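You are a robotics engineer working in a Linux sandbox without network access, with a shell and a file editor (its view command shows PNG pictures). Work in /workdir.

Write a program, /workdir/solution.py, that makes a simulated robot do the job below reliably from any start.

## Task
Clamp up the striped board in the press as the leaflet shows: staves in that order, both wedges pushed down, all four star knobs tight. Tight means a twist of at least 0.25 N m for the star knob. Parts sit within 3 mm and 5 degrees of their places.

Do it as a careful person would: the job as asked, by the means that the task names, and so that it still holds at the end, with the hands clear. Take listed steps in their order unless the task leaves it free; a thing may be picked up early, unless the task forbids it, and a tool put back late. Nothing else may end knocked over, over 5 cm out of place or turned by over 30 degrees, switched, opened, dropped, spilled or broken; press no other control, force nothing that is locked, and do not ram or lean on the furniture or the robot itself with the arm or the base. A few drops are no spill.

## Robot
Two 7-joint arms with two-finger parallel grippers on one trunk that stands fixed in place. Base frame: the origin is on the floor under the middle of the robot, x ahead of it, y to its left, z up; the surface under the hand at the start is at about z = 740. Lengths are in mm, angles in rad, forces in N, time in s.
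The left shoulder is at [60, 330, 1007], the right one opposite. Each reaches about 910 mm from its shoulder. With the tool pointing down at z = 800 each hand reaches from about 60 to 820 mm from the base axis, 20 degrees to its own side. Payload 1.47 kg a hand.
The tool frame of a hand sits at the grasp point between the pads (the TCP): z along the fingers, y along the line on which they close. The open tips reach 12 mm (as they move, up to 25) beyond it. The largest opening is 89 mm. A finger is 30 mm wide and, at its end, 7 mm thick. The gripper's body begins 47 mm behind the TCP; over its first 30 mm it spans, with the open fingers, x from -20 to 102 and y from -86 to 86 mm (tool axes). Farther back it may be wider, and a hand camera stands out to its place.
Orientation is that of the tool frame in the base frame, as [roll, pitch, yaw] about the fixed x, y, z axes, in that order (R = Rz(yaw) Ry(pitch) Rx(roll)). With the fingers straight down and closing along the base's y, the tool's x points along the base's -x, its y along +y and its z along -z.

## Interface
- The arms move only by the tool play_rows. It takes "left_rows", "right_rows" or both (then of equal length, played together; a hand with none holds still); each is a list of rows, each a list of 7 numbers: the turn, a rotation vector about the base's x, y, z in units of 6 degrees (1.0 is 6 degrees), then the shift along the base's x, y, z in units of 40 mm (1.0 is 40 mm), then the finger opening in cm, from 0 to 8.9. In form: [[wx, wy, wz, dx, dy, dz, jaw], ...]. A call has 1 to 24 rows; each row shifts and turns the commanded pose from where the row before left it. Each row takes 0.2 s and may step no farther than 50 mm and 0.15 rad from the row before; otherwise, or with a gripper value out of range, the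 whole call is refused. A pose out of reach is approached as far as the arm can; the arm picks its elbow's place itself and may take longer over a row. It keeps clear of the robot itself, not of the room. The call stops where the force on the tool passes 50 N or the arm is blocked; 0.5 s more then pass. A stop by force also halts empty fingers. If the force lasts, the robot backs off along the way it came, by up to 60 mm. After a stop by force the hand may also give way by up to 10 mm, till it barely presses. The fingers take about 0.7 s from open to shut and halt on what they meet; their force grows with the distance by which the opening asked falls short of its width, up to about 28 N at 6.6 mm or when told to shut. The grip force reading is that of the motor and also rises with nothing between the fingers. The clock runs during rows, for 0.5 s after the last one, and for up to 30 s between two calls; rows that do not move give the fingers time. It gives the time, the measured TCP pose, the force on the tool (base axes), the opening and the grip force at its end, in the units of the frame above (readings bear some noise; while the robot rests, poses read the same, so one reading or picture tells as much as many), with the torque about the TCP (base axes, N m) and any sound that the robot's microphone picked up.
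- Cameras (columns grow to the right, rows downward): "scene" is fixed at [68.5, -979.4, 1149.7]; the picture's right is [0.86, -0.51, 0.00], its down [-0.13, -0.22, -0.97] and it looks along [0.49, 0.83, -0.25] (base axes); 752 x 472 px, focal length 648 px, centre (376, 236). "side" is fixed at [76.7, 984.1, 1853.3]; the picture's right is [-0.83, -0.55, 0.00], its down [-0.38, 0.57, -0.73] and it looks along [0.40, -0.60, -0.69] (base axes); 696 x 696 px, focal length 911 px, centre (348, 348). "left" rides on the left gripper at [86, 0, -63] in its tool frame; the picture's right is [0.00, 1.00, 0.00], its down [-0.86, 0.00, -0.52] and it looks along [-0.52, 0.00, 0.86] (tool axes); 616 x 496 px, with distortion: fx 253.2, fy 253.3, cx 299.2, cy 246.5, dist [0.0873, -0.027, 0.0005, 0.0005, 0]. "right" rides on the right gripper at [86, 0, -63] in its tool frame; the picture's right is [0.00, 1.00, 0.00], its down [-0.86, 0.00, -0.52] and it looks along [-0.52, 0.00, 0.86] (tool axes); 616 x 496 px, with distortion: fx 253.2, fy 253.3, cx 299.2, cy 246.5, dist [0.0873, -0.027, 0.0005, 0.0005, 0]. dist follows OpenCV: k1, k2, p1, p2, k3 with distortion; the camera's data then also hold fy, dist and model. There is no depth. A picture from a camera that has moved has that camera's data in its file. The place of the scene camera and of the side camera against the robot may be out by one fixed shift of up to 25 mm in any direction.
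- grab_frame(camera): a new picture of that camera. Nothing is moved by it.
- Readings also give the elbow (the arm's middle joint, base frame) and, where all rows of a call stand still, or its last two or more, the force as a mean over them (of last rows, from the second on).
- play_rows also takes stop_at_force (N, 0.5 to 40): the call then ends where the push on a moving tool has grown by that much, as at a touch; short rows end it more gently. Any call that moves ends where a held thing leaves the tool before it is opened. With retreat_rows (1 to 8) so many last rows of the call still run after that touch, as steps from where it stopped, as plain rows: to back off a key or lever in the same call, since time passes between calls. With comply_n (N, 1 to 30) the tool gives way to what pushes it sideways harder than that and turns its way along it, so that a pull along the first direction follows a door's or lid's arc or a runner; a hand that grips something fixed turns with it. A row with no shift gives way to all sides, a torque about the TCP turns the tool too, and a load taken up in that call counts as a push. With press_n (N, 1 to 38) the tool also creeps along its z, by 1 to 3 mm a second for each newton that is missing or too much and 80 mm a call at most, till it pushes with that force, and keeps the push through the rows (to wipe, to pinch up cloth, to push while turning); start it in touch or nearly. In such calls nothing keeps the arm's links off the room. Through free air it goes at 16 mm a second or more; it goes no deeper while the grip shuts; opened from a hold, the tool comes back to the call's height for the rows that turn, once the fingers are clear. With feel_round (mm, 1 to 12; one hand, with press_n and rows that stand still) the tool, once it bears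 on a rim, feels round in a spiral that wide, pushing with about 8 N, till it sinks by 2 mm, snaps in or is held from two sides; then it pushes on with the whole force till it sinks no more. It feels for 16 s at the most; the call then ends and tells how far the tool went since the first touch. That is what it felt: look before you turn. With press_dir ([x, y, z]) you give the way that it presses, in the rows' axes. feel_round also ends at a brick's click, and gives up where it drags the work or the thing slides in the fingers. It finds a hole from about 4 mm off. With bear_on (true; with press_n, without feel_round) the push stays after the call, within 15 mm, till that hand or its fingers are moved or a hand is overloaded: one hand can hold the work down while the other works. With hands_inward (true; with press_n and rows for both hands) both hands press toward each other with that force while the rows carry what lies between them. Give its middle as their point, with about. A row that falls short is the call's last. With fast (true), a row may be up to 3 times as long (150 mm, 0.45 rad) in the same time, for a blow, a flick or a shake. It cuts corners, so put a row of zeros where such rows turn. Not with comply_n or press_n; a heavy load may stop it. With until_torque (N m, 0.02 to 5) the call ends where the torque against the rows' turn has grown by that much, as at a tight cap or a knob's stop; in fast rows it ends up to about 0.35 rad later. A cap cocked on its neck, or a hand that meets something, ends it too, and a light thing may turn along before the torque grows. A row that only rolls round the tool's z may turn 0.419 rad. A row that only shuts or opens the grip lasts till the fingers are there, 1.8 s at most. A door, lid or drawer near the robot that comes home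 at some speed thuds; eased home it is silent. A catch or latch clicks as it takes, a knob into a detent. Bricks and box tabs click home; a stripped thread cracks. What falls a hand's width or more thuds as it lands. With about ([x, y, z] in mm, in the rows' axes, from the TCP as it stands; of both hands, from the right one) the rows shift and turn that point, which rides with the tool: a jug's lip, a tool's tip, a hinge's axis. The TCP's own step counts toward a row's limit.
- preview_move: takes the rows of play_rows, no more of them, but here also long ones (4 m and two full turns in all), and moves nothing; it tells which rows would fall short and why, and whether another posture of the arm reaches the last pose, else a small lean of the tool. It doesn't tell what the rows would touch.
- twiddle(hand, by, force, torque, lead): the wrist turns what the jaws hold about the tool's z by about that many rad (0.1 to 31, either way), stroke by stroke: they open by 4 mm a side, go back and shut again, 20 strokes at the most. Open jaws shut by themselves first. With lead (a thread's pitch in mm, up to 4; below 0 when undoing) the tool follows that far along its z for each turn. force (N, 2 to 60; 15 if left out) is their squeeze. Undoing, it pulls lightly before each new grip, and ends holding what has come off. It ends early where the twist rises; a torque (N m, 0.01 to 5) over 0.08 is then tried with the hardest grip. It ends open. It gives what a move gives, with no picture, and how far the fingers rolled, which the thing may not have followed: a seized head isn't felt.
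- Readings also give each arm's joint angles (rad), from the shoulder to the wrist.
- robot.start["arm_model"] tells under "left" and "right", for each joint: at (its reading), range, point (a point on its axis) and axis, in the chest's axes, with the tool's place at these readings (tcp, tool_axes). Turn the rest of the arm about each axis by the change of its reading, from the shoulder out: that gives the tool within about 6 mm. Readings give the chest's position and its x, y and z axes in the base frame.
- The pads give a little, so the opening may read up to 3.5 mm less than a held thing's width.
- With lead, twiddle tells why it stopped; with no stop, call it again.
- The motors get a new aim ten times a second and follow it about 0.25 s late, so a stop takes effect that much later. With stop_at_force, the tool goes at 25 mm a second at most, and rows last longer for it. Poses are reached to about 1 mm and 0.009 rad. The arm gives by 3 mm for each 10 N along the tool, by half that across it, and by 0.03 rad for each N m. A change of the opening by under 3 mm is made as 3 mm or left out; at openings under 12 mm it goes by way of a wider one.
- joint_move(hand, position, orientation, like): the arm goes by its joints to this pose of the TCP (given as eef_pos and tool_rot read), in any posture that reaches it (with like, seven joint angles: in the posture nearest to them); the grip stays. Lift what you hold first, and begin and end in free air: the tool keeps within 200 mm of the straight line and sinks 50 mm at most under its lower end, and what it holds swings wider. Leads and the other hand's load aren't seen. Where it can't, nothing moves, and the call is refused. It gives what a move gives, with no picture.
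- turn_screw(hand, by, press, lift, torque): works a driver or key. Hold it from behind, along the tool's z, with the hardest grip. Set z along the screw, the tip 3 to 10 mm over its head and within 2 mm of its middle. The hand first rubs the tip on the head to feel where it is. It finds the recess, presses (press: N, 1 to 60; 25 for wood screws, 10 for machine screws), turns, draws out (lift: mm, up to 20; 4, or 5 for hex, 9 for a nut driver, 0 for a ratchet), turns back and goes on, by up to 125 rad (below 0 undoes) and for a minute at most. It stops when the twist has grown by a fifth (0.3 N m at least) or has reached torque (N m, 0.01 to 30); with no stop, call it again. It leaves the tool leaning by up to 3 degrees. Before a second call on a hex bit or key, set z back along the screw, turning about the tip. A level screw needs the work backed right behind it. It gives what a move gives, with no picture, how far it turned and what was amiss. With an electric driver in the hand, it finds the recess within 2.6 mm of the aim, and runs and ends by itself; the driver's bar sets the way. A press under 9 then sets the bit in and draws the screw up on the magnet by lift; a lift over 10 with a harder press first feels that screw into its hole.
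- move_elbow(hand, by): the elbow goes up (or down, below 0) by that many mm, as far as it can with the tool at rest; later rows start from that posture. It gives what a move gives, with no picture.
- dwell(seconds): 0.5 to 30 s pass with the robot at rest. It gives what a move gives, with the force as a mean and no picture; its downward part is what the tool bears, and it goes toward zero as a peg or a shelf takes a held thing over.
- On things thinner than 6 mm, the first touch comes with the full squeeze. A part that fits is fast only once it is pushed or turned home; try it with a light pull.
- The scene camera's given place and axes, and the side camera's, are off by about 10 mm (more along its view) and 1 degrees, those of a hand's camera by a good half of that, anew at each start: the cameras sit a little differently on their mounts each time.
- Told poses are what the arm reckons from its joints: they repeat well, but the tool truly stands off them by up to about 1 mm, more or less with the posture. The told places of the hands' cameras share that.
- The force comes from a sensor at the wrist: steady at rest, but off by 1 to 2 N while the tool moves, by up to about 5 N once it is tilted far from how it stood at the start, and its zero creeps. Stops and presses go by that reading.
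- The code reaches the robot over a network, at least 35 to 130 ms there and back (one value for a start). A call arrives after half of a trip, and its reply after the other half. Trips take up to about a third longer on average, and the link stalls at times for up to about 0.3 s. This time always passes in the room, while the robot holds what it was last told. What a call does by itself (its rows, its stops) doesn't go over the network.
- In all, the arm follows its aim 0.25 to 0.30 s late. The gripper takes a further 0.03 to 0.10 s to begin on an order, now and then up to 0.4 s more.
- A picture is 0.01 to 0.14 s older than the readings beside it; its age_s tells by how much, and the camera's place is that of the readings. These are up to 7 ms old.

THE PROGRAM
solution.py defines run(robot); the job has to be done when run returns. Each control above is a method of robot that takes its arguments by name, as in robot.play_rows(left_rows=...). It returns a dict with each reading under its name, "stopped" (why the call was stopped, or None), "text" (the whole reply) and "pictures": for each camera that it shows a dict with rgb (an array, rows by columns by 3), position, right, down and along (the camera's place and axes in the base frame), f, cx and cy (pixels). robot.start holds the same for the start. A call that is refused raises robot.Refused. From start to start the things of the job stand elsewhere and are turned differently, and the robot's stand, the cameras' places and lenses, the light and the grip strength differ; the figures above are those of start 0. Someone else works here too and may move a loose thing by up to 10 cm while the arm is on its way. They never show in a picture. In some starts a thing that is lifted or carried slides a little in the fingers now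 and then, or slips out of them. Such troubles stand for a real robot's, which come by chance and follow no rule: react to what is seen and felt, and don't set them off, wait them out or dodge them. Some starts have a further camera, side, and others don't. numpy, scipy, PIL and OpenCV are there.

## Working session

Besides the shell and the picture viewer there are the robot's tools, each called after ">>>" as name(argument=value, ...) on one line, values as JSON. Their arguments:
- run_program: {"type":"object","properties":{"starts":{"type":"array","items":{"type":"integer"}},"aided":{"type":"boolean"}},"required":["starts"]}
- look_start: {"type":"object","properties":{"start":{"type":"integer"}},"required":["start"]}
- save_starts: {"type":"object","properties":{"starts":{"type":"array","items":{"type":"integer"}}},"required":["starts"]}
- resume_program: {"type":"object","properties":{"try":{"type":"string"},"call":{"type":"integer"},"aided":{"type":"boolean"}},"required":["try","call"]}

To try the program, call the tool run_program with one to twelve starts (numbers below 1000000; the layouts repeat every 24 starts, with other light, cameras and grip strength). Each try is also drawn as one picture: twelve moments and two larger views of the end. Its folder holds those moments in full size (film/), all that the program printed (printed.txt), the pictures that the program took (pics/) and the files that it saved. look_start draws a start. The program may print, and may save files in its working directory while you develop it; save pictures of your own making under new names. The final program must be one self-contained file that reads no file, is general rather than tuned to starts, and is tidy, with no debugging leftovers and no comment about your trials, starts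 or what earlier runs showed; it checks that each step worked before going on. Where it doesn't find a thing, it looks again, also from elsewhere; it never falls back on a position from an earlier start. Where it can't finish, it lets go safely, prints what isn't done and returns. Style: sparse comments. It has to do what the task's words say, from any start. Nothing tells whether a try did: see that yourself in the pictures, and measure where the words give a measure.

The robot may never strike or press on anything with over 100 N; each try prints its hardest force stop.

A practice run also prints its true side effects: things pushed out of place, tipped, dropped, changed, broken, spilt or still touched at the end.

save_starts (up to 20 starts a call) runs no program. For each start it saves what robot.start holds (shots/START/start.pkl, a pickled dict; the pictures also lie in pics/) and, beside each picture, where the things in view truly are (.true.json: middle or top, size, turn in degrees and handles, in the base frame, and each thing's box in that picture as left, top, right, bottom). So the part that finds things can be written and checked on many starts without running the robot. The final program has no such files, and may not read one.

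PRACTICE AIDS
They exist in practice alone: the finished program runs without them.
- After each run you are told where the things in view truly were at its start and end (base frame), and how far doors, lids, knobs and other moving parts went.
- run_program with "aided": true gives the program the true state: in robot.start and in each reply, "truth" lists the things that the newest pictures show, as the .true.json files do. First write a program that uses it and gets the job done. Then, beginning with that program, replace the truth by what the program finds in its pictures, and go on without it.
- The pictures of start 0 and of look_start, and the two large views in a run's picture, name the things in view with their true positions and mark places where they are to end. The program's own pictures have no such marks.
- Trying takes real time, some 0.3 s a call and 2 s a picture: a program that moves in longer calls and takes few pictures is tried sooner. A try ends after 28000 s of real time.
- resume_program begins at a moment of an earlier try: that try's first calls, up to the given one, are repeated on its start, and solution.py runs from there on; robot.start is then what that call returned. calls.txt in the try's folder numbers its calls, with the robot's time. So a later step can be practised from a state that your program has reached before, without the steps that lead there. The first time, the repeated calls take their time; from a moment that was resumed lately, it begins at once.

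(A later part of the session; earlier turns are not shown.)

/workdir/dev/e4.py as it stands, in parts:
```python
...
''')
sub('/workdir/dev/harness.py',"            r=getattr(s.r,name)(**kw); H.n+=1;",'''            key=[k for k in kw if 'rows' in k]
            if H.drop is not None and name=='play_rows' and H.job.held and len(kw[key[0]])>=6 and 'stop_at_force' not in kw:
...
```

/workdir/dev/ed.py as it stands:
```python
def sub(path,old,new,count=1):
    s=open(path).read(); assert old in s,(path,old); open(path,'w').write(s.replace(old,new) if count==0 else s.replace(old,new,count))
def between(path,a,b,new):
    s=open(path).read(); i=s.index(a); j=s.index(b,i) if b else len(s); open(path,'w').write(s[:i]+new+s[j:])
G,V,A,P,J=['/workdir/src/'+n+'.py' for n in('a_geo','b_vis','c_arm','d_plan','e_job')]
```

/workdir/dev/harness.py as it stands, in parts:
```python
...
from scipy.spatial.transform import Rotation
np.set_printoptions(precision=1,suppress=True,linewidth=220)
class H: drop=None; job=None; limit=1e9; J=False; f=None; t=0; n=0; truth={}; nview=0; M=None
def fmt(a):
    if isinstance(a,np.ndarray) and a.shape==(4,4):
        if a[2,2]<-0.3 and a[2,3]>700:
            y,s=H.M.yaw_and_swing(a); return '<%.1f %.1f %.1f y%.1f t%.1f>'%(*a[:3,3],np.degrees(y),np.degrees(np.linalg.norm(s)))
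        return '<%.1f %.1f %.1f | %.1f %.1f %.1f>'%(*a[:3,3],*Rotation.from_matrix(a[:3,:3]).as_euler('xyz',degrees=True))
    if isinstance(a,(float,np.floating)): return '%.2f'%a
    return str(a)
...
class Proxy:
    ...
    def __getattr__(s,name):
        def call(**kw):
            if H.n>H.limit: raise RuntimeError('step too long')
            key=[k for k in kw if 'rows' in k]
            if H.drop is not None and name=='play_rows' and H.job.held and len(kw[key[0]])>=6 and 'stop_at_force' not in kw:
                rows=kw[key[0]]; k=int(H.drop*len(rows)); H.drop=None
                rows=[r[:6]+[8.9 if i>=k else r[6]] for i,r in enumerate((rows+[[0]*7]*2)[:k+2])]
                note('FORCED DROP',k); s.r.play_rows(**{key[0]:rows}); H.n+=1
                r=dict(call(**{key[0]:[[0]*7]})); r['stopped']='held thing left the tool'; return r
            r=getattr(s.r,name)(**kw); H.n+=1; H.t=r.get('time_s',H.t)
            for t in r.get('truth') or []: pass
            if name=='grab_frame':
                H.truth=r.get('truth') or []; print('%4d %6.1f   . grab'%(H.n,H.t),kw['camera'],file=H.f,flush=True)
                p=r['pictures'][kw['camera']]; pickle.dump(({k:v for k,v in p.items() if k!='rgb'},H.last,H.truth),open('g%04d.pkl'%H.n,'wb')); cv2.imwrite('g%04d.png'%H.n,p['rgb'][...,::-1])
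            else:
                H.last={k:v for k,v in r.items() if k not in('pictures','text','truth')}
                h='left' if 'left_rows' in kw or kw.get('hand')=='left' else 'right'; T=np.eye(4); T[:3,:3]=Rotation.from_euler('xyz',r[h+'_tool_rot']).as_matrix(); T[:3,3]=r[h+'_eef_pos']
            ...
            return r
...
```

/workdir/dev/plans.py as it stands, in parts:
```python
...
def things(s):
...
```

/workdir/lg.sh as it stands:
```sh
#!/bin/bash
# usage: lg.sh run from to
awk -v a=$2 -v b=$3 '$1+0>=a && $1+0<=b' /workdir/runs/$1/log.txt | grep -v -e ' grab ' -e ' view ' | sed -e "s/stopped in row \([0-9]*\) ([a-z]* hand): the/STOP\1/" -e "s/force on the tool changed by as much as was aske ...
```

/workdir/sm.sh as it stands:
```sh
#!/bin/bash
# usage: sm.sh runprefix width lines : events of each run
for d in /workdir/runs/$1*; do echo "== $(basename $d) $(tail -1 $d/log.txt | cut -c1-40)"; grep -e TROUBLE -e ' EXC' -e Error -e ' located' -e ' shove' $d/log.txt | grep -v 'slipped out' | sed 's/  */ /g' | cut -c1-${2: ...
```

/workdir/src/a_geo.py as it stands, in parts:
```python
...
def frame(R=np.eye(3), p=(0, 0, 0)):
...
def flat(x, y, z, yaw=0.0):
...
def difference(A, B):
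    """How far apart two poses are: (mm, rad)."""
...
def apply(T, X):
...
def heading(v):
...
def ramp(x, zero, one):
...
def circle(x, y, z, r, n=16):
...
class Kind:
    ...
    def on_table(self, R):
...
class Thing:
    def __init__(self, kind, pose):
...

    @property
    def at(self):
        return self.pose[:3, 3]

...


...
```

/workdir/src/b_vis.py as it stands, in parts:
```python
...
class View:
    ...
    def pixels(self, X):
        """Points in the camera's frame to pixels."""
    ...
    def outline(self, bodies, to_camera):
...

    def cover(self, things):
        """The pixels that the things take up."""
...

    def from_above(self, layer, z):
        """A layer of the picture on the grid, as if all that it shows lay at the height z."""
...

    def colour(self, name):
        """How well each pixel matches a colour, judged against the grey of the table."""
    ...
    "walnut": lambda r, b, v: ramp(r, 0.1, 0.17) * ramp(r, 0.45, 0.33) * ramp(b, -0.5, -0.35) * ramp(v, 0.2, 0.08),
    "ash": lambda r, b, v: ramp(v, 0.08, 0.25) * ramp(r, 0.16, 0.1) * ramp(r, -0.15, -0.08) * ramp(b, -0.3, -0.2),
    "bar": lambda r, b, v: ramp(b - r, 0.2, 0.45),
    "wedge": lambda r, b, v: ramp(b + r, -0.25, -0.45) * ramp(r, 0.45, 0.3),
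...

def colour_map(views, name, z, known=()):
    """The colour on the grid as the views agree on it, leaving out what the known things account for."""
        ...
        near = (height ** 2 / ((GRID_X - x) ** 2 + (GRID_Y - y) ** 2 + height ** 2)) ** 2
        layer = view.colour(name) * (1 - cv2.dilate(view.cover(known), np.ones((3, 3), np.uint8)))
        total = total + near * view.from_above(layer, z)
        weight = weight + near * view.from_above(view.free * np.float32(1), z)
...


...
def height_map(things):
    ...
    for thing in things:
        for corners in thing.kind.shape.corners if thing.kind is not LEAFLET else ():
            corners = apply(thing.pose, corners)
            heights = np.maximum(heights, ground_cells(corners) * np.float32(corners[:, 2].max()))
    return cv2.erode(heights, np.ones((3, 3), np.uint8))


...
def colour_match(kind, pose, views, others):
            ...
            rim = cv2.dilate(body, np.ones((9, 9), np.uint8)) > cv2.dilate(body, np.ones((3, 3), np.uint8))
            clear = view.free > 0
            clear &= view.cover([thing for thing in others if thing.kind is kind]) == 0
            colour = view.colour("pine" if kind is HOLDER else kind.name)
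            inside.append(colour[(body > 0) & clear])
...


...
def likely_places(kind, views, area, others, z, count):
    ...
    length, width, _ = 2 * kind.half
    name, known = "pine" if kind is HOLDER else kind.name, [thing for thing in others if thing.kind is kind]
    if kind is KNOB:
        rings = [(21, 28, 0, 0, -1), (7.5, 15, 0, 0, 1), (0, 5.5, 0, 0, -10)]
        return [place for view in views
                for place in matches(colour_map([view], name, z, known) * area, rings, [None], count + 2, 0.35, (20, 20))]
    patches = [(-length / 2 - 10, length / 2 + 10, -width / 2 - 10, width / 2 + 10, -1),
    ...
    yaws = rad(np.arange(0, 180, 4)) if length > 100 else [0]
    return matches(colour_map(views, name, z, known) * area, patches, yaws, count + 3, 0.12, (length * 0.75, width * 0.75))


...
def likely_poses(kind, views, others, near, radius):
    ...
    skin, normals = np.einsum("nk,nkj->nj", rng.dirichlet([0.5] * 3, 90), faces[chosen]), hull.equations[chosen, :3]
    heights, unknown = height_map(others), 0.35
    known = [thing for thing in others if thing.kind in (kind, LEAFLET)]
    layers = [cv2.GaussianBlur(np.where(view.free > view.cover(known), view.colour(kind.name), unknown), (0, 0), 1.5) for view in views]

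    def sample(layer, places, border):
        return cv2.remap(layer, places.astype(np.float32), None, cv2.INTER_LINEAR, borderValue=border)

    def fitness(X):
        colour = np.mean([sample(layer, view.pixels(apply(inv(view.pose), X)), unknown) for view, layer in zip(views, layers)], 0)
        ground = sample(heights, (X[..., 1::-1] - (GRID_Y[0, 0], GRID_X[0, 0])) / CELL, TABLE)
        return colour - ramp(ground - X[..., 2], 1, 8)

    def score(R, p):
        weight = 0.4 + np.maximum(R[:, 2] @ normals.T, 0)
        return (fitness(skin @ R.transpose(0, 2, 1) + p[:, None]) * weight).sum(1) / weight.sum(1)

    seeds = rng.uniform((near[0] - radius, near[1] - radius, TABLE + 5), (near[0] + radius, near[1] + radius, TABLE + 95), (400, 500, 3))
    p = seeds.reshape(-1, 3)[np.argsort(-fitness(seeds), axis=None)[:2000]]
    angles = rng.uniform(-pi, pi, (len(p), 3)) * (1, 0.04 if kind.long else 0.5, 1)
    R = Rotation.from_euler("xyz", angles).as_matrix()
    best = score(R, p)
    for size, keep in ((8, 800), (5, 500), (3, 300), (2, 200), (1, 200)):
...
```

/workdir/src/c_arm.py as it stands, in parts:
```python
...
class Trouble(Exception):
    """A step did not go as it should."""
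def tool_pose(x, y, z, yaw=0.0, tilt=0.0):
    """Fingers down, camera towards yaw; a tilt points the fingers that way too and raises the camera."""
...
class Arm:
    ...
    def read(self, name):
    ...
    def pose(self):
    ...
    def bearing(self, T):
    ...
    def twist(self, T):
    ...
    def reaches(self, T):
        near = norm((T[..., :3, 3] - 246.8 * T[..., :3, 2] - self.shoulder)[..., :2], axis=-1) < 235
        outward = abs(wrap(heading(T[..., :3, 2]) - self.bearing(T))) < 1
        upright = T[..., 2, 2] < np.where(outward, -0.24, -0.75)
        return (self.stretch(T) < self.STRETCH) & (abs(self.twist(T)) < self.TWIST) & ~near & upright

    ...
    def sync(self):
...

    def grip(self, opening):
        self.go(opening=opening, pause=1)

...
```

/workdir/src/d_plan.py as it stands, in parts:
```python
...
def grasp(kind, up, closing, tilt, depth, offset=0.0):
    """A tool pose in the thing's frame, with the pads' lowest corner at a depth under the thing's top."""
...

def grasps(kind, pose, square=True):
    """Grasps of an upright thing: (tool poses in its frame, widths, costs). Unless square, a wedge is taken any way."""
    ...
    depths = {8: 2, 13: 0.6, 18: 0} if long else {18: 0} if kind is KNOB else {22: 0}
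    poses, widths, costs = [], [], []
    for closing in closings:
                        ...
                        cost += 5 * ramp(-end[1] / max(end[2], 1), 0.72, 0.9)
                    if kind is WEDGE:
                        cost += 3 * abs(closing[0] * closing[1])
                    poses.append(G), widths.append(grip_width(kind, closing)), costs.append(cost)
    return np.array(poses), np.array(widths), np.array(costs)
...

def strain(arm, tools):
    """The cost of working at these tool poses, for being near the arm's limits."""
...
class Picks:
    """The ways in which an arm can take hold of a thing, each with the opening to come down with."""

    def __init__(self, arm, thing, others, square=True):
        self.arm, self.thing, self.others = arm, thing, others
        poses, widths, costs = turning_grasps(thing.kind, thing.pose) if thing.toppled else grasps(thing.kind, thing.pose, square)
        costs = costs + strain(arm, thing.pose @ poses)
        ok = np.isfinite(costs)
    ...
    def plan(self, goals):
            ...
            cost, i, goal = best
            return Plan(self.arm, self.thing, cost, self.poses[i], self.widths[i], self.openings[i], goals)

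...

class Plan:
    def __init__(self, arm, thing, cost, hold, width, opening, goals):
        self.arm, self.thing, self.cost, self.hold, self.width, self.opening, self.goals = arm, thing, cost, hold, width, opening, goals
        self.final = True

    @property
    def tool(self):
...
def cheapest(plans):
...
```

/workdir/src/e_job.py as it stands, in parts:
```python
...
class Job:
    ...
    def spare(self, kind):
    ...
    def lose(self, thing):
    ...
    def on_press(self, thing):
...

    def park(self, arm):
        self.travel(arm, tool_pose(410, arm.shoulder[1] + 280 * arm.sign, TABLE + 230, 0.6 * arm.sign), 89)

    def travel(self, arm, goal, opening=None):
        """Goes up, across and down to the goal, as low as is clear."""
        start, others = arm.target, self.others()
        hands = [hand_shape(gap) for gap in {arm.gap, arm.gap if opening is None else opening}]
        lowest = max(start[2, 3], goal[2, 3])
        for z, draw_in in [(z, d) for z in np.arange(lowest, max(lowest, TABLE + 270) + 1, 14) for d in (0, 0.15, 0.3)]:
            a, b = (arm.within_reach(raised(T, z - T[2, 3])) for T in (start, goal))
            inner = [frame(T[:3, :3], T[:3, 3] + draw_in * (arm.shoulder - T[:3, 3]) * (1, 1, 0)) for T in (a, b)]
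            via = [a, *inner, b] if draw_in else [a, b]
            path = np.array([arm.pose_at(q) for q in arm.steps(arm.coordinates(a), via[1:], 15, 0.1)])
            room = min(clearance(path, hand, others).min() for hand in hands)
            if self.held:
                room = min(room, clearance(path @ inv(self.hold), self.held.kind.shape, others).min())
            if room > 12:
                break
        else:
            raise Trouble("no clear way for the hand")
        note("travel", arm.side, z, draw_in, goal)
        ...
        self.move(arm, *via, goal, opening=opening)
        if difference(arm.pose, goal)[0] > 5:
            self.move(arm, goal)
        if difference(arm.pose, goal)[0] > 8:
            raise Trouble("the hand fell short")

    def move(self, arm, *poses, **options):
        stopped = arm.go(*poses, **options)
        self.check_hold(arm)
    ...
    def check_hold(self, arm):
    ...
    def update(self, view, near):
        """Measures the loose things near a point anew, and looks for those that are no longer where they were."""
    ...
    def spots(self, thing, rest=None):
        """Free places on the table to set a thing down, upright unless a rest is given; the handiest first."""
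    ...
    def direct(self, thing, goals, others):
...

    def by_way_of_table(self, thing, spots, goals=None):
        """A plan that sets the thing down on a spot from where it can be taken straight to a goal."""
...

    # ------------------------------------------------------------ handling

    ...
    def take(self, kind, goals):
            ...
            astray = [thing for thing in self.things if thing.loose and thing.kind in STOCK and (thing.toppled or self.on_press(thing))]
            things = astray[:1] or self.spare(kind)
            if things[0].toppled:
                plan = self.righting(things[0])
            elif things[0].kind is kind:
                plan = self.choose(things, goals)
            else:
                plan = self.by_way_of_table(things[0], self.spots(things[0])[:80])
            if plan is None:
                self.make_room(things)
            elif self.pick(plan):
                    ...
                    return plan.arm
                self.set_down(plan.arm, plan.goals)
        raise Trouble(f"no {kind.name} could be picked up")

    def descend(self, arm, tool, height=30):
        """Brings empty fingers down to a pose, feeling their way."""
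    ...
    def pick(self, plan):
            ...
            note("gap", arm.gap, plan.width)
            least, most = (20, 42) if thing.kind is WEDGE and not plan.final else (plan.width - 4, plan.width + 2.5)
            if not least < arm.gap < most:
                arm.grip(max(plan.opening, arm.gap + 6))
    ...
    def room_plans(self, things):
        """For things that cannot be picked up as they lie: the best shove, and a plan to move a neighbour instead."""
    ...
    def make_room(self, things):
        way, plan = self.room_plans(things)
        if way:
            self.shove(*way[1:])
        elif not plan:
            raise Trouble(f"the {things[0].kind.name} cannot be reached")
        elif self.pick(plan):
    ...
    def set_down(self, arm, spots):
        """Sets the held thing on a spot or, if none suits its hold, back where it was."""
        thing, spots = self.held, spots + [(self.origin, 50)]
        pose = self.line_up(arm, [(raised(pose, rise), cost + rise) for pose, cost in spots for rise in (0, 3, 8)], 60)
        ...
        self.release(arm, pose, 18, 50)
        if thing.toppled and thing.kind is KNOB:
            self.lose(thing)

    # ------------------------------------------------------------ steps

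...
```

```bash
cd /workdir; ./sm.sh 017 110 14; grep -e ' plan ' runs/017_start58/log.txt | tail -3 | cut -c1-220; n=$(grep -m1 'fell short' runs/017_start58/log.txt | awk '{print $1}'); ./lg.sh 017_start58 $((n-12)) $((n+3)) | cut -c1-150
```

```text
== 017_start58  417  650.9 TROUBLE the hand fell short
 55 96.3 located walnut 0.92 <435.6 -272.7 749.1 | -0.0 0.0 145.7>
 111 179.9 located ash 0.80 <673.1 1.1 766.2 y-90.3 t14.3>
 172 268.7 located padauk 0.96 <647.7 -0.0 769.9 | 0.0 0.0 -90.7>
 195 300.7 TROUBLE the fingers did not close on the walnut
 205 312.2 located walnut 0.95 <625.7 280.9 751.9 | 0.0 0.0 89.4>
 228 346.7 located walnut 0.82 <621.7 -3.6 776.2 | 1.3 -2.4 -85.1>
 277 416.2 located padauk 0.96 <613.2 -1.5 769.9 | 0.0 0.0 90.8>
 331 494.6 located ash 0.88 <663.1 180.3 755.7 | 90.0 -0.0 -166.2>
 400 595.6 shove left walnut <901.1 337.6 751.0 | 0.0 0.0 93.8> 60 <926.9 339.3 774.6 y3.8 t55.0> [-153.7 -10.
 405 612.4 TROUBLE the hand fell short
 405 612.4 shove left walnut <901.1 337.6 751.0 | 0.0 0.0 93.8> 60 <926.9 339.3 774.6 y3.8 t55.0> [-153.7 -10.
 407 618.7 TROUBLE the hand fell short
 407 618.7 shove left walnut <901.1 337.6 751.0 | 0.0 0.0 93.8> 60 <926.9 339.3 774.6 y3.8 t55.0> [-153.7 -10.
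 409 625.1 TROUBLE the hand fell short
== 017_start60  306  478.6 TROUBLE the ash cannot be re
 45 87.0 TROUBLE the rows must be a list of 1 to 24 entries
 77 132.6 TROUBLE the rows must be a list of 1 to 24 entries
 119 193.7 located padauk 0.97 <646.9 0.6 769.6 | 0.0 0.0 -90.1>
 157 247.7 located walnut 0.90 <470.5 -293.7 750.0 | 0.0 0.0 -89.4>
 216 333.8 located padauk 0.96 <612.5 -0.5 769.5 | 0.0 0.0 -90.2>
 265 406.1 located ash 0.57 <811.1 -7.2 787.1 y88.0 t41.9>
 284 441.9 shove right ash <811.1 -7.2 787.1 y88.0 t41.9> 0 <805.6 -135.0 798.5 y-2.2 t25.0> [ 1.3 34. 0. ] <8
 306 478.6 TROUBLE the ash cannot be reached
 306 478.6 TROUBLE the ash cannot be reached
 306 478.6 TROUBLE the ash cannot be reached
 306 478.6 TROUBLE the ash cannot be reached
 306 478.6 TROUBLE the ash cannot be reached
 306 478.6 TROUBLE the ash cannot be reached
 331  494.6 plan left ash False 3.85 <663.1 180.3 755.7 | 90.0 -0.0 -166.2> <667.4 181.4 781.7 y13.8 t15.0> 42.00 <430.0 0.0 850.0 | -60.0 90.0 0.0>
 350  526.2 plan right ash False 3.42 <430.0 0.0 850.0 | -60.0 90.0 0.0> <418.7 -19.5 855.0 y60.0 t70.0> 50.00 <400.0 0.0 751.0 | 0.0 0.0 60.0>
 372  559.7 plan right ash True 3.45 <400.0 0.0 751.0 y-120.0 t0.0> <412.0 20.8 768.9 y60.0 t0.0> 52.00 <607.3 -0.3 769.0 | 0.0 0.0 89.9>
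 393 587.0 . r 1 <563.8 -0.6 815.6 y-0.1 t0.0> F [ 0.3 -0.5 0.2] T 0.07 0.03 0.01 g 0.0 J0.6,0.6,-0.0,1.6,0.0,0.9,0.6 
 393 587.0 settle [-0.2 0.3 -0.4] [-0.1 0.1 -0. ]
 394 588.8 . r 6 <563.4 -0.9 785.3 y-0.1 t0.1> F [ 0.1 -0.3 0.6] T 0.04 0.00 0.02 g 0.0 J0.6,0.7,-0.0,1.7,0.0,0.8,0.6 {'saf': 6} 
 395 590.2 . r 4 <583.8 -1.4 785.7 y-0.1 t0.1> F [-0.2 -0.8 0.4] T 0.09 0.00 0.00 g 0.0 J0.6,0.7,-0.0,1.6,0.0,0.9,0.6 {'saf': 8} 
 396 592.5 . r 9 <587.4 -0.7 785.5 y-0.1 t0.1> F [-0.9 -0.2 0.3] T 0.07 -0.01 0.01 g 0.0 J0.6,0.7,-0.0,1.5,0.0,0.9,0.6 {'saf': 7} STOP9 force; the com
 396 592.5 pushed 0.38 [-0.9 -0.2 0.3]
 397 593.4 . r 1 <584.3 -1.1 785.5 y-0.1 t0.0> F [ 0. -0.5 -0.1] T 0.08 -0.02 0.00 g 0.0 J0.6,0.7,-0.0,1.6,0.0,0.9,0.6 
 398 594.8 . r 4 <583.8 -1.3 845.6 y-0.1 t0.0> F [ 0.1 -0.6 0. ] T 0.08 0.00 0.00 g 0.0 J0.6,0.6,-0.0,1.5,0.0,1.0,0.6 
 399 595.6 . r 1 <583.9 -1.2 845.5 y-0.1 t0.0> F [-0.1 -0.5 0.2] T 0.07 -0.03 0.00 g 0.0 J0.6,0.6,-0.0,1.5,0.0,1.0,0.6 
 400 595.6 confirm ash 0.70 0.73 [-0.1 -0.5 0.4] 0.03
 400 595.6 STEP 7 lay stave 7 (walnut)
 400 595.6 shove left walnut <901.1 337.6 751.0 | 0.0 0.0 93.8> 60 <926.9 339.3 774.6 y3.8 t55.0> [-153.7 -10.2 0. ] <751.5 327.6 751.0 | 0.0 0.0 93.8
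 400 595.6 travel right 970.00 0 <410.0 -609.9 970.0 y-34.4 t0.0>
 401 602.1 . r 5 <583.5 -1.3 969.9 y-0.1 t0.0> F [ 0.1 -0.5 0.2] T 0.07 0.00 0.00 g 0.0 J0.6,0.5,-0.0,1.3,0.0,1.3,0.6 
 402 606.1 . r 17 <409.0 -610.9 970.2 y-34.2 t0.2> F [ 0.3 -0.5 0.4] T 0.07 0.02 0.00 g 88.7 J-0.1,-0.1,-0.6,2.1,-0.1,1.1,-0.0 
 402 606.1 travel left 970.00 0 <898.3 337.4 856.7 y3.8 t55.0>
 403 607.6 . l 0 <409.8 611.1 970.4 y34.2 t0.3> F [0.4 0.3 0.6] T -0.03 0.07 0.00 g 88.7 J-1.2,0.6,0.8,1.4,2.7,-1.3,-2.9 {'hand': 'left', 'by': 300} 
 404 611.4 . l 18 <792.1 394.9 969.2 y10.3 t43.4> F [1.2 0. 0.9] T 0.09 0.28 -0.02 g 88.7 J-0.3,1.2,1.4,0.6,1.6,-1.1,-2.7 left hand out of reach, appr
 405 612.4 . l 5 <818.9 380.0 939.1 y8.7 t46.9> F [0.7 0. 0.7] T 0.09 0.22 -0.01 g 88.7 J-0.3,1.3,1.4,0.5,1.6,-1.0,-2.7 left hand out of reach, approa
 405 612.4 TROUBLE the hand fell short
 405 612.4 STEP 7 lay stave 7 (walnut)
 405 612.4 shove left walnut <901.1 337.6 751.0 | 0.0 0.0 93.8> 60 <926.9 339.3 774.6 y3.8 t55.0> [-153.7 -10.2 0. ] <751.5 327.6 751.0 | 0.0 0.0 93.8
 405 612.4 travel left 939.10 0 <898.3 337.4 856.7 y3.8 t55.0>
 406 617.9 . l 7 <819.8 379.4 938.9 y8.6 t46.9> F [0.8 0. 0.7] T 0.08 0.23 -0.02 g 88.7 J-0.2,1.3,1.4,0.5,1.6,-1.0,-2.7 left hand out of reach, approa
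 407 618.7 . l 4 <824.6 375.8 930.7 y8.5 t47.5> F [0.8 0.2 0.8] T 0.07 0.24 -0.05 g 88.7 J-0.2,1.3,1.4,0.5,1.6,-0.9,-2.7 left hand out of reach, appro
 407 618.7 TROUBLE the hand fell short
 407 618.7 STEP 7 lay stave 7 (walnut)
 407 618.7 shove left walnut <901.1 337.6 751.0 | 0.0 0.0 93.8> 60 <926.9 339.3 774.6 y3.8 t55.0> [-153.7 -10.2 0. ] <751.5 327.6 751.0 | 0.0 0.0 93.8
 407 618.7 travel left 930.70 0 <898.3 337.4 856.7 y3.8 t55.0>
 408 624.2 . l 6 <824.9 375.3 930.4 y8.0 t47.6> F [0.7 0.3 0.7] T 0.06 0.22 -0.05 g 88.7 J-0.2,1.3,1.4,0.5,1.6,-0.9,-2.7 left hand out of reach, appro
```

```bash
cd /workdir; n=$(grep 'located ash' runs/017_start60/log.txt | tail -1 | awk '{print $1}'); echo $n; grep -e ' plan ' runs/017_start60/log.txt | tail -3 | cut -c1-200; cp runs/017_start60/v$(printf %04d $n).jpg tmp/a.jpg; n=$(grep -m1 'did not close' runs/017_start58/log.txt | awk '{print $1}'); ./lg.sh 017_start58 $((n-10)) $((n)) | cut -c1-150
```

```text
265
 243  375.0 plan left ash True 4.89 <838.9 355.3 751.0 | 0.0 0.0 17.0> <832.7 353.4 773.1 y17.0 t30.0> 52.00 <606.8 0.5 769.0 | 0.0 0.0 90.0>
 265  406.1 plan right bar True 2.63 <638.2 -195.8 751.0 | 0.0 0.0 6.1> <662.1 -193.3 768.9 y6.1 t0.0> 52.00 <430.0 60.0 751.0 | 0.0 0.0 90.0>
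 288  451.0 plan right bar True 2.62 <697.5 -275.8 751.0 | 0.0 0.0 172.3> <721.3 -279.0 768.9 y-7.7 t0.0> 52.00 <340.0 90.0 751.0 | 0.0 0.0 90.0>
 185 290.1 . l 1 <710.7 281.3 876.7 y-92.0 t0.1> F [ 0.1 -0.2 0.5] T 0.04 0.01 0.00 g 88.7 J0.0,0.7,0.1,1.3,-0.1,1.1,-1.5 
 186 290.1 update walnut 0.96 <710.8 304.9 751.0 | 0.0 0.0 87.7> [0.3 0.7 0. ]
 186 290.1 update walnut 0.97 <902.2 336.6 751.0 | 0.0 0.0 93.9> [ 1.3 -1.6 0. ]
 186 290.1 update ash 0.92 <754.3 278.7 751.0 | 0.0 0.0 90.0> [-1.3 -1.6 0. ]
 187 291.3 . l 2 <710.8 282.2 830.0 y-92.1 t0.0> F [0.1 0. 0.7] T 0.01 0.02 0.00 g 39.7 J0.0,0.8,0.1,1.3,-0.1,1.0,-1.5 
 188 292.3 . l 2 <710.8 282.2 813.8 y-92.1 t0.1> F [ 0.1 -0.1 0.7] T 0.02 0.02 0.00 g 39.7 J0.0,0.8,0.1,1.3,-0.1,1.0,-1.5 
 189 293.1 . l 1 <710.6 282.1 812.7 y-92.1 t0.0> F [ 0.1 -0.2 0.6] T 0.04 0.01 0.00 g 39.7 J0.0,0.8,0.1,1.3,-0.1,1.0,-1.5 
 190 294.0 . l 1 <710.6 282.1 812.7 y-92.1 t0.0> F [ 0. -0.2 0.6] T 0.03 0.01 0.00 g 39.7 J0.0,0.8,0.1,1.3,-0.1,1.0,-1.5 
 191 294.8 . l 1 <710.0 280.6 812.8 y-92.1 t0.0> F [ 0. -0.1 0.6] T 0.03 0.00 0.00 g 39.7 J0.0,0.8,0.1,1.3,-0.1,1.0,-1.5 
 191 294.8 settle [-0.3 -1. -0.2] [ 0.2 -0. -0.1]
 192 296.8 . l 7 <710.5 281.1 778.3 y-92.1 t0.0> F [ 0.1 -0.3 0.4] T 0.06 0.02 0.00 g 39.7 J0.0,0.8,0.1,1.4,-0.1,0.9,-1.5 {'saf': 6} 
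 193 298.0 . l 1 <710.4 281.1 778.3 y-92.6 t0.1> F [ 0. -0.3 0.6] T 0.05 -0.01 0.00 g 0.0 J0.0,0.8,0.1,1.4,-0.1,0.9,-1.5 
 193 298.0 gap 0.00 18.00
 194 299.3 . l 1 <710.3 281.1 778.5 y-92.6 t0.1> F [-0.1 -0.3 0.6] T 0.06 -0.01 0.00 g 40.0 J0.0,0.8,0.1,1.4,-0.1,0.9,-1.5 
 195 300.7 . l 4 <710.1 281.4 838.4 y-92.6 t0.1> F [ 0. -0.2 0.5] T 0.04 0.01 0.00 g 40.0 J-0.0,0.8,0.1,1.3,-0.1,1.1,-1.5 
 195 300.7 TROUBLE the fingers did not close on the walnut
 195 300.7 STEP 4 lay stave 4 (walnut)
 195 300.7 dropped walnut <710.8 304.9 751.0 | 0.0 0.0 87.7>
 195 300.7 travel left 910.00 0 <670.8 306.4 910.0 y-72.2 t15.0>
```

View /workdir/tmp/a.jpg

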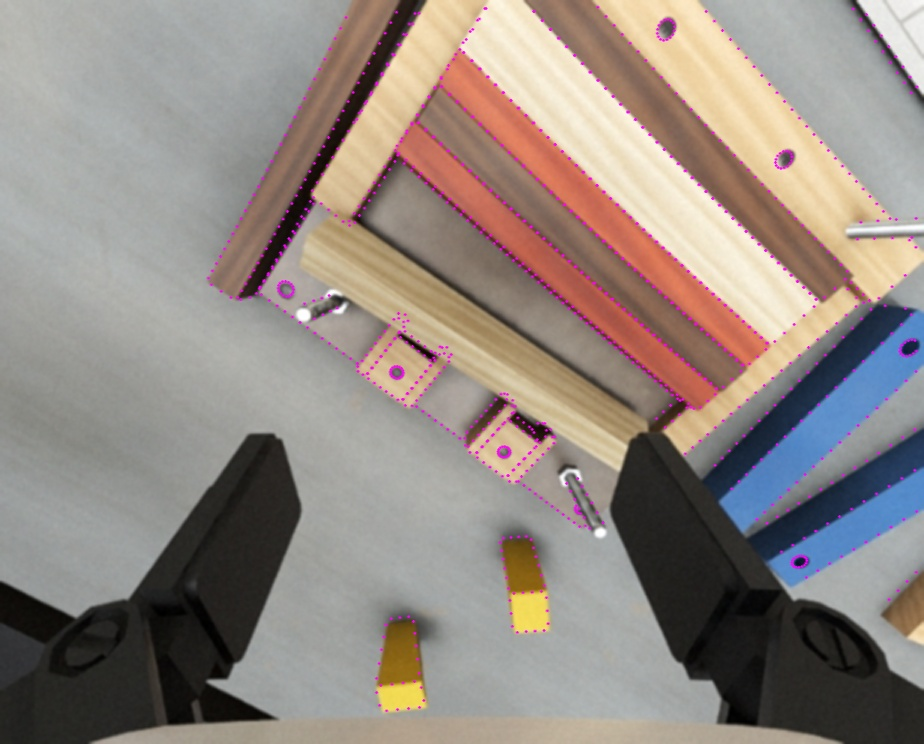

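```bash
cd /workdir; ./lg.sh 017_start58 336 372 | grep -v -e settle -e update -e local | sed -e 's/ F \[[^]]*\] T [-0-9. ]* g/ g/' | cut -c1-130; grep -n "joint_move" -r dev/*.py | head -3
```

```text
 336 505.7 . l 2 <667.7 182.0 815.7 y13.9 t15.0> g 42.3 J0.3,0.9,-0.2,1.1,0.3,1.4,0.3 
 337 506.6 . l 1 <668.5 182.5 815.5 y13.9 t15.0> g 42.3 J0.3,0.9,-0.2,1.1,0.3,1.4,0.3 
 338 507.4 . l 1 <669.5 183.0 815.1 y13.9 t15.0> g 42.3 J0.3,0.9,-0.2,1.1,0.3,1.4,0.3 
 339 509.4 . l 7 <669.6 182.7 781.4 y13.9 t15.0> g 42.3 J0.3,1.0,-0.2,1.1,0.3,1.3,0.3 {'saf': 6} 
 340 511.0 . l 1 <669.6 182.8 781.7 y13.7 t15.0> g 22.0 J0.3,1.0,-0.2,1.1,0.3,1.3,0.3 
 340 511.0 gap 22.00 22.00
 341 512.2 . l 3 <669.4 183.7 811.8 y13.8 t15.0> g 22.0 J0.3,0.9,-0.2,1.1,0.3,1.4,0.3 
 341 512.2 travel left 914.94 0 <407.5 13.0 914.9 | -180.0 -75.0 -30.0>
 342 513.8 . l 4 <669.4 183.0 915.7 y13.8 t15.0> g 22.0 J0.3,0.9,-0.3,0.8,0.3,1.7,0.4 
 343 518.5 . l 15 <406.9 13.4 914.5 | -178.9 -75.0 -31.1> g 22.0 J-1.1,-0.8,2.1,2.8,0.3,-1.2,0.7 
 344 519.3 . l 1 <407.2 13.1 914.9 | -179.2 -75.0 -30.7> g 22.0 J-1.1,-0.8,2.1,2.8,0.3,-1.2,0.7 
 345 519.3 hold 0.49 <-0.0 0.0 -0.1 | -0.0 -0.0 0.0> 0.51 <1.7 -0.2 -0.2 | -0.0 0.1 -0.1> 
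 346 520.3 . l 1 <408.0 14.1 884.5 | -179.3 -75.0 -30.7> g 22.0 J-1.2,-0.9,2.2,2.8,0.3,-1.2,0.8 
 347 521.1 . l 1 <408.1 14.3 878.5 | -179.2 -75.0 -30.8> g 22.0 J-1.2,-0.9,2.2,2.8,0.3,-1.2,0.8 
 348 523.9 . l 11 <407.6 13.7 857.8 | -179.5 -75.0 -30.6> g 22.0 J-1.3,-1.0,2.3,2.8,0.4,-1.3,0.8 {'saf': 3} STOP11 force; the comm
 348 523.9 lower [-0.4 -0.1 4.9]
 349 525.0 . l 1 <407.6 13.7 857.8 | -179.5 -75.0 -30.5> g 40.3 J-1.3,-1.0,2.3,2.8,0.4,-1.3,0.8 
 350 526.2 . l 3 <407.7 13.6 907.8 | -179.5 -75.0 -30.6> g 40.3 J-1.2,-0.8,2.1,2.8,0.3,-1.2,0.7 
 350 526.2 plan right ash False 3.42 <430.0 0.0 850.0 | -60.0 90.0 0.0> <418.7 -19.5 855.0 y60.0 t70.0> 50.00 <400.0 0.0 751.0 | 0
 350 526.2 travel left 998.00 0 <410.0 610.1 970.0 y34.4 t0.0>
 351 528.0 . l 0 <408.2 13.8 907.7 | -179.8 -75.0 -30.2> g 40.3 J-2.0,-0.5,3.0,2.8,0.4,-1.4,0.1 {'hand': 'left', 'by': 300} 
 352 532.4 . l 19 <409.6 611.4 970.2 y34.3 t0.3> g 88.7 J-1.4,0.9,1.5,1.5,2.2,-1.5,-2.5 
 352 532.4 travel right 970.00 0 <402.3 -48.0 929.0 y60.0 t70.0>
 353 536.8 . r 19 <402.5 -49.1 929.2 y60.3 t70.3> g 88.7 J0.5,-0.3,0.0,2.8,2.3,0.7,-2.7 
 354 537.7 . r 1 <402.5 -49.2 929.6 y60.3 t70.3> g 88.7 J0.5,-0.3,0.0,2.8,2.3,0.7,-2.7 
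 356 538.9 . r 2 <421.8 -19.7 904.9 y60.3 t70.3> g 49.9 J0.5,-0.1,0.0,2.7,2.4,0.8,-2.8 
 357 539.9 . r 2 <421.6 -19.5 889.2 y60.3 t70.3> g 49.9 J0.5,-0.0,0.0,2.7,2.5,0.8,-2.8 
 358 540.7 . r 1 <421.0 -18.5 889.2 y60.3 t70.3> g 49.9 J0.5,-0.0,0.0,2.7,2.5,0.8,-2.8 
 359 541.5 . r 1 <420.9 -18.4 889.2 y60.1 t69.9> g 49.9 J0.5,-0.0,0.0,2.7,2.5,0.8,-2.8 
 360 543.5 . r 7 <420.5 -18.7 854.7 y60.1 t69.9> g 49.9 J0.5,0.1,0.0,2.7,2.5,0.9,-2.9 {'saf': 6} 
 361 544.8 . r 1 <420.3 -18.8 854.6 y60.0 t69.9> g 29.9 J0.5,0.1,0.0,2.7,2.5,0.9,-2.9 
 361 544.8 gap 29.90 30.00
 362 546.0 . r 3 <419.7 -18.6 885.0 y60.1 t69.8> g 29.9 J0.5,-0.0,0.0,2.7,2.5,0.8,-2.8 
 362 546.0 travel right 885.04 0 <402.3 4.0 834.0 y60.0 t20.1>
 363 549.9 . r 16 <401.2 3.9 834.1 y59.8 t20.2> g 29.9 J0.6,0.5,0.2,1.8,-0.2,1.2,-0.1 
 364 550.7 . r 1 <401.0 3.8 834.0 y59.8 t20.2> g 29.9 J0.6,0.5,0.2,1.8,-0.2,1.2,-0.1 
 365 550.7 hold 0.71 <0.1 0.1 -0.0 | 0.0 -0.0 -0.0> 0.84 <0.5 0.0 -0.6 | 0.0 0.0 0.0> slid
 366 551.9 . r 1 <400.6 4.5 803.0 y59.8 t20.2> g 29.9 J0.6,0.5,0.2,1.8,-0.2,1.2,-0.1 
 367 552.7 . r 1 <401.1 4.5 796.7 y59.8 t20.2> g 29.9 J0.6,0.5,0.2,1.8,-0.2,1.2,-0.1 
 368 553.5 . r 1 <401.3 3.3 797.5 y60.4 t19.9> g 29.9 J0.6,0.5,0.2,1.8,-0.2,1.2,-0.1 
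 369 554.5 . r 1 <402.4 3.5 797.8 y59.9 t20.3> g 29.9 J0.6,0.5,0.2,1.8,-0.2,1.2,-0.1 
 370 557.4 . r 11 <402.6 3.6 774.4 y59.9 t20.2> g 29.9 J0.6,0.6,0.2,1.8,-0.2,1.1,-0.1 {'saf': 3} STOP11 force; the commanded pose 
 370 557.4 lower [ 0.6 -0.1 2.9]
 371 558.4 . r 1 <402.6 3.6 774.5 y59.9 t20.2> g 48.4 J0.6,0.6,0.2,1.8,-0.2,1.1,-0.1 
 372 559.7 . r 3 <402.6 3.8 825.2 y59.8 t20.1> g 48.4 J0.6,0.5,0.2,1.8,-0.2,1.2,-0.1 
 372 559.7 plan right ash True 3.45 <400.0 0.0 751.0 y-120.0 t0.0> <412.0 20.8 768.9 y60.0 t0.0> 52.00 <607.3 -0.3 769.0 | 0.0 0.0
 372 559.7 travel right 865.90 0 <412.0 20.8 865.9 y60.0 t0.0>
```

```bash
cd /workdir/dev; cat t_det.py; cat > e6.py <<'E'
from ed import *
between(V,'    def cover(self, things):','    def from_above','''    def lookalikes(self, kind, things):
        """The pixels taken up by known things that could pass for one of the kind."""
        bodies = [apply(thing.pose, thing.kind.corners) for thing in things if thing.kind is kind]
        for thing in things if kind.name in ("ash", "walnut") else ():
            if thing.kind in (PRESS, HOLDER):
                bodies += [apply(thing.pose, corners) for corners in thing.kind.shape.corners[thing.kind is PRESS:]]
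        return cv2.dilate(self.outline(bodies, inv(self.pose)), np.ones((3, 3), np.uint8))

''')
sub(V,'''    "ash": lambda r, b, v: ramp(v, 0.08, 0.25) * ramp(r, 0.16, 0.1) * ramp(r, -0.15, -0.08) * ramp(b, -0.3, -0.2),
''','''    "ash": lambda r, b, v: np.maximum(ramp(v, 0.1, 0.25) * ramp(r - b, 0, 0.05), ramp(r - b, 0.26, 0.33) * ramp(r + b, 0.03, -0.02))
    * ramp(r, 0.24, 0.18) * ramp(b, -0.45, -0.35),
''')
sub(V,'''def colour_map(views, name, z, known=()):''','''def colour_map(views, name, z, kind=None, known=()):''')
sub(V,'''        layer = view.colour(name) * (1 - cv2.dilate(view.cover(known), np.ones((3, 3), np.uint8)))
''','''        layer = view.colour(name) * (1 - view.lookalikes(kind, known) if kind else 1)
''')
sub(V,'''            clear = view.free > 0
            clear &= view.cover([thing for thing in others if thing.kind is kind]) == 0
''','''            clear = view.free > view.lookalikes(kind, others)
''')
sub(V,'''    name, known = "pine" if kind is HOLDER else kind.name, [thing for thing in others if thing.kind is kind]
''','''    name = "pine" if kind is HOLDER else kind.name
''')
sub(V,"colour_map([view], name, z, known)","colour_map([view], name, z, kind, others)")
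sub(V,"colour_map(views, name, z, known) * area","colour_map(views, name, z, kind, others) * area")
sub(V,"thing.kind.shape.corners if thing.kind is not LEAFLET else ():","thing.kind.shape.corners:")
sub(V,"    return cv2.erode(heights, np.ones((3, 3), np.uint8))\n","    return heights\n")
between(V,'''    heights, unknown = height_map''','''    seeds = rng.uniform''','''    heights, unknown = height_map(others), 0.35
    under, beside = cv2.erode(heights, np.ones((3, 3), np.uint8)), cv2.dilate(heights, np.ones((9, 9), np.uint8))
    layers = [cv2.GaussianBlur(np.where(view.free > view.lookalikes(kind, others), view.colour(kind.name), unknown), (0, 0), 1.5)
              for view in views]

    def sample(layer, places, border):
        return cv2.remap(layer, places.astype(np.float32), None, cv2.INTER_LINEAR, borderValue=border)

    def over(ground, X):
        return X[..., 2] - sample(ground, (X[..., 1::-1] - (GRID_Y[0, 0], GRID_X[0, 0])) / CELL, TABLE)

    def fitness(X):
        colours = [sample(layer, view.pixels(apply(inv(view.pose), X)), unknown) for view, layer in zip(views, layers)]
        return np.mean(colours, 0) - ramp(over(under, X), -1, -8)

    def score(R, p):
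        X, weight = skin @ R.transpose(0, 2, 1) + p[:, None], 0.4 + np.maximum(R[:, 2] @ normals.T, 0)
        floating = np.maximum(*(over(beside, X[:, end * skin[:, 0] * kind.long >= 0]).min(1) for end in (-1, 1)))
        return (fitness(X) * weight).sum(1) / weight.sum(1) - 0.5 * ramp(floating, 4, 40)

''')
sub(A,"- self.shoulder)[..., :2], axis=-1) < 235\n","- self.shoulder)[..., :2], axis=-1)\n        near = near < 235 + 150 * ramp(T[..., 2, 2], -0.75, -0.35)\n")
sub(A,'''    def grip(self, opening):''','''    def tangled(self):
        """Leaning the hand far can flip the wrist or the shoulder over, which spoils the arm's reach."""
        return abs(self.read("joint angles")[[2, 4]]).max() > 1.7

    def untangle(self, T):
        usual = [-self.sign * self.bearing(T), 0.1, 0, 1.9, 0, 1.2, self.sign * self.twist(T)]
        self.readings.update(self.robot.joint_move(hand=self.side, position=(T[:3, 3] - self.bias).tolist(), like=list(map(float, usual)),
                                                   orientation=Rotation.from_matrix(T[:3, :3]).as_euler("xyz").tolist()))
        self.sync()

    def grip(self, opening):''')
between(J,'    def park(self, arm):','        start, others = arm.target','''    def park(self, arm):
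        home = tool_pose(410, arm.shoulder[1] + 280 * arm.sign, TABLE + 260, 0.6 * arm.sign)
        self.cross(arm, home, None if self.held else 89)
        if arm.tangled():
            arm.untangle(home)
            self.check_hold(arm)

    def travel(self, arm, goal, opening=None):
        if arm.tangled() and not self.held:
            self.park(arm)
        self.cross(arm, goal, opening)
        if difference(arm.pose, goal)[0] > 5:
            self.move(arm, goal)
        if np.greater(difference(arm.pose, goal), (8, 0.06)).any():
            self.park(arm)
            raise Trouble("the hand fell short")

    def cross(self, arm, goal, opening):
        """Goes up, across and down to the goal, as low as is clear."""
''')
sub(J,'''        if difference(arm.pose, goal)[0] > 5:
            self.move(arm, goal)
        if difference(arm.pose, goal)[0] > 8:
            raise Trouble("the hand fell short")

    def move''','''
    def move''')
sub(J,"max(lowest, TABLE + 270) + 1","max(lowest, TABLE + 300) + 1")
sub(P,'''def strain(arm, tools):''','''def rough_grasps(kind, pose):
    """Grasps with level fingers round a thing that lies askew, good only for lifting it to the table."""
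    poses, widths, costs = [], [], []
    for yaw in heading(pose[:3, 0]) + rad(np.arange(0, 360, 180 if kind.long else 20)):
        for offset in range(-60, 61, 15) if kind.long else (-6, 0, 6):
            level = flat(*pose[:3, 3], yaw) @ flat(offset, 0, offset * pose[2, 0] * np.cos(yaw - heading(pose[:3, 0])) * kind.long)
            points = apply(inv(flat(*pose[:3, 3], yaw)) @ pose, kind.corners * (not kind.long, 1, 1))
            low, high = points.min(0), points.max(0)
            box = Kind(kind.name, kind.shape, (high - low) / 2)
            for tilt, share in product(rad(np.array((0, 20, 40))), (0.55, 0.8)):
                G = grasp(box, np.eye(3)[2], np.eye(3)[1], tilt, min(share * (high - low)[2] + 2, 32))
                poses.append(inv(pose) @ level @ frame(p=(low + high) / 2) @ G), widths.append((high - low)[1])
                costs.append(3 * tilt + abs(offset) * (0.04 if kind.long else 0.2) - 6 * share + widths[-1] / 5)
    return np.array(poses), np.array(widths), np.array(costs)


def strain(arm, tools):''')
between(P,'def grasps(kind, pose','    poses, widths, costs = [], [], []','''def square_grasps(kind, pose):
    """Grasps of an upright thing: (tool poses in its frame, widths, costs)."""
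    up, long = np.eye(3)[2] * np.sign(pose[2, 2]), kind.long
    closings = circle(0, 0, 0, 1, 36) if kind is KNOB else circle(0, 0, 0, 1, 4)[1::2]
    depths = {8: 2, 13: 0.6, 18: 0} if long else {12: 3, 18: 0} if kind is KNOB else {22: 0}
''')
sub(P,'''                    if kind is WEDGE:
                        cost += 3 * abs(closing[0] * closing[1])
''','')
between(P,'    def __init__(self, arm, thing, others, square=True):','        costs = costs + strain','''    def __init__(self, arm, thing, others, rough=False):
        self.arm, self.thing, self.others, self.rough = arm, thing, others, rough
        poses, widths, costs = (rough_grasps if rough else turning_grasps if thing.toppled else square_grasps)(thing.kind, thing.pose)
''')
sub(P,"return Plan(self.arm, self.thing, cost, self.poses[i], self.widths[i], self.openings[i], goals)","return Plan(self, cost, i, goals)")
between(P,'class Plan:','    @property\n    def tool','''class Plan:
    def __init__(self, picks, cost, i, goals):
        self.arm, self.thing, self.rough, self.cost, self.goals, self.final = picks.arm, picks.thing, picks.rough, cost, goals, True
        self.hold, self.width, self.opening = picks.poses[i], picks.widths[i], picks.openings[i]

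''')
between(J,'    def by_way_of_table(self','    # ------------------------------------------------------------ handling','''    def by_way_of_table(self, thing, spots, goals=None, rough=False):
        """A plan that sets the thing down on a spot, from where it can be taken straight to one of the goals."""
        others, plans = self.others(thing), []
        picks = [p for p in (Picks(arm, thing, others, rough) for arm in self.arms) if len(p.costs)]
        for spot in spots if picks else ():
            plan = cheapest(p.plan([spot]) for p in picks)
            onward = plan and (self.direct(Thing(thing.kind, spot[0]), goals, others) if goals else plan)
            if onward:
                plan.cost, plan.final = plan.cost + onward.cost + 6, False
                plans.append(plan)
                if len(plans) == 5:
                    break
        return cheapest(plans)

    def choose(self, things, goals):
        plans = [plan for plan in (self.direct(thing, goals, self.others(thing)) for thing in things) if plan]
        if min([plan.cost for plan in plans], default=np.inf) > 13:
            plans += filter(None, (self.by_way_of_table(thing, self.spots(thing)[:80], goals) for thing in things))
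        return min(plans, key=lambda plan: plan.cost - plan.thing.at[0] / 120, default=None)

    def righting(self, thing):
        """A plan that sets a toppled thing down a quarter turn nearer to upright."""
        if thing.toppled == 1:
            return self.by_way_of_table(thing, self.spots(thing))
        return self.by_way_of_table(thing, self.spots(thing, thing.kind.rests[1]), self.spots(thing)[:100])

    def lifting_out(self, thing):
        """A plan that takes a thing however it can be taken, and sets it down as it is on a free spot."""
        rest = thing.kind.on_table(flat(0, 0, 0, -heading(thing.pose[:3, 0]))[:3, :3] @ thing.pose[:3, :3])
        return self.by_way_of_table(thing, self.spots(thing, rest)[:300], rough=True)

''')
between(J,'''            things = astray[:1]''','''            if plan is None:''','''            things = astray[:1] or self.spare(kind)
            plan = self.righting(things[0]) if things[0].toppled else things[0].kind is kind and self.choose(things, goals)
            if astray or kind is WEDGE:
                plan = plan or cheapest(map(self.lifting_out, things))
''')
sub(J,'''            if plan is None:
                self.make_room(things)''','''            if not plan:
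                self.make_room(things)''')
sub(J,'''                self.set_down(plan.arm, plan.goals)
        raise Trouble(f"no {kind.name} could be picked up")''','''                self.set_down(plan.arm, plan.goals)
                if plan.rough or (plan.thing.toppled and plan.thing.kind is KNOB):
                    self.lose(plan.thing)
        raise Trouble(f"no {kind.name} could be picked up")''')
sub(J,'''        if thing.toppled and thing.kind is KNOB:
            self.lose(thing)

''','''
''')
sub(J,'''        thing, spots = self.held, spots + [(self.origin, 50)]''','''        spots = spots + [(self.origin, 50)]''')
sub(J,'''            least, most = (20, 42) if thing.kind is WEDGE and not plan.final else (plan.width - 4, plan.width + 2.5)
''','''            least, most = plan.width + np.array((-plan.width + 9, 8) if plan.rough else (-4 - 8 * (thing.kind is WEDGE), 2.5))
''')
sub(J,'''        way, plan = self.room_plans(things)
''','''        if self.on_press(things[0]):
            self.lose(things[0])
            raise Trouble(f"the {things[0].kind.name} cannot be taken off the press")
        way, plan = self.room_plans(things)
''')
sub('/workdir/dev/harness.py',"rows=[r[:6]+[8.9 if i>=k else r[6]] for i,r in enumerate((rows+[[0]*7]*2)[:k+2])]","k=min(k,22); rows=[r[:6]+[8.9 if i>=k else r[6]] for i,r in enumerate((rows+[[0]*7]*2)[:k+2])]")
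sub('/workdir/dev/harness.py',"np.set_printoptions","import warnings; warnings.filterwarnings('ignore',message='Gimbal')\nnp.set_printoptions")
sub('/workdir/dev/harness.py',"a[2,2]<-0.3 and a[2,3]>700","a[2,2]<-0.2 and a[2,3]>700")
E
python e6.py; grep -n "cover(" ../src/*.py; python t_loc.py 017_start60 017_start58 016_start53 2>&1 | cut -c1-150
```

```text
from load import *
def truth_things(V):
    th={}
    for v in V:
        for t in v.truth: th[t['name'],tuple(t['centre'])]=t
    return th
for r in sys.argv[1:]:
    j=world(r,1); V=[view(r,n,j) for n in shots(r)[:10]]; j.things=[t for t in j.things if not t.loose]; t0=time.time()
    got=[]; builtins.note=lambda tag,*a: got.append(a)
    j.find_missing(V); T=truth_things(V); print(r,len(j.things),'%.1fs'%(time.time()-t0))
    print('  ',' '.join('%s%.2f/%.2f/%.0f'%(n[:2],m,c,min([norm(np.array(k[1])-p[:3,3]) for k in T if n in k[0]],default=-1)) for n,m,p,c in got))
../src/e_job.py:183:    def recover(self):
../src/e_job.py:286:            self.recover()
../src/e_job.py:453:            self.recover()
017_start60 padauk 0.97 <646.9 0.6 769.6 | 0.0 0.0 -90.1> | true [646.0, 0.0, 769.0] [220.0, 16.0, 22.0] -90.0 0 1.8s
017_start60 walnut 0.90 <470.5 -293.6 750.0 | 0.0 0.0 -89.4> | true [471.0, -292.0, 751.0] [220.0, 18.0, 22.0] -89.0 0 1.7s
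017_start60 padauk 0.96 <612.5 -0.5 769.5 | 0.0 0.0 89.8> | true [612.0, -1.0, 769.0] [220.0, 16.0, 22.0] 90.0 0 1.8s
017_start60 ash 0.94 <584.4 7.9 778.3 | 58.4 -1.5 94.6> | true [584.0, 8.0, 778.0] [220.0, 30.0, 22.0] -85.0 123 1.9s
017_start58 walnut 0.92 <435.6 -272.7 749.1 | 0.0 0.0 145.7> | true [435.0, -271.0, 751.0] [220.0, 18.0, 22.0] -34.0 0 1.7s
017_start58 ash 0.96 <669.9 0.2 769.4 | 0.0 0.0 -90.3> | true [669.0, 0.0, 769.0] [220.0, 30.0, 22.0] 90.0 0 1.7s
017_start58 padauk 0.96 <647.7 -0.0 769.9 | 0.0 0.0 89.3> | true [647.0, 0.0, 769.0] [220.0, 16.0, 22.0] 89.0 0 1.8s
017_start58 walnut 0.95 <625.7 280.9 751.9 | -0.0 0.0 -90.6> | true [625.0, 280.0, 751.0] [220.0, 18.0, 22.0] -91.0 0 1.8s
017_start58 walnut 0.82 <621.7 -3.6 776.2 | 1.3 -2.5 -85.1> | true [621.0, -3.0, 775.0] [220.0, 18.0, 22.0] -85.0 3 1.8s
017_start58 padauk 0.96 <613.2 -1.5 769.9 | 0.0 0.0 90.8> | true [612.0, -1.0, 769.0] [220.0, 16.0, 22.0] 91.0 0 1.8s
017_start58 ash 0.93 <663.1 180.3 755.7 | 90.0 0.0 -166.2> | true [662.0, 180.0, 755.0] [220.0, 30.0, 22.0] -166.0 90 1.8s
016_start53 walnut 0.88 <692.3 150.2 768.9 | -0.0 0.0 -90.0> | true [692.0, 150.0, 769.0] [220.0, 18.0, 22.0] -90.0 0 1.9s
```

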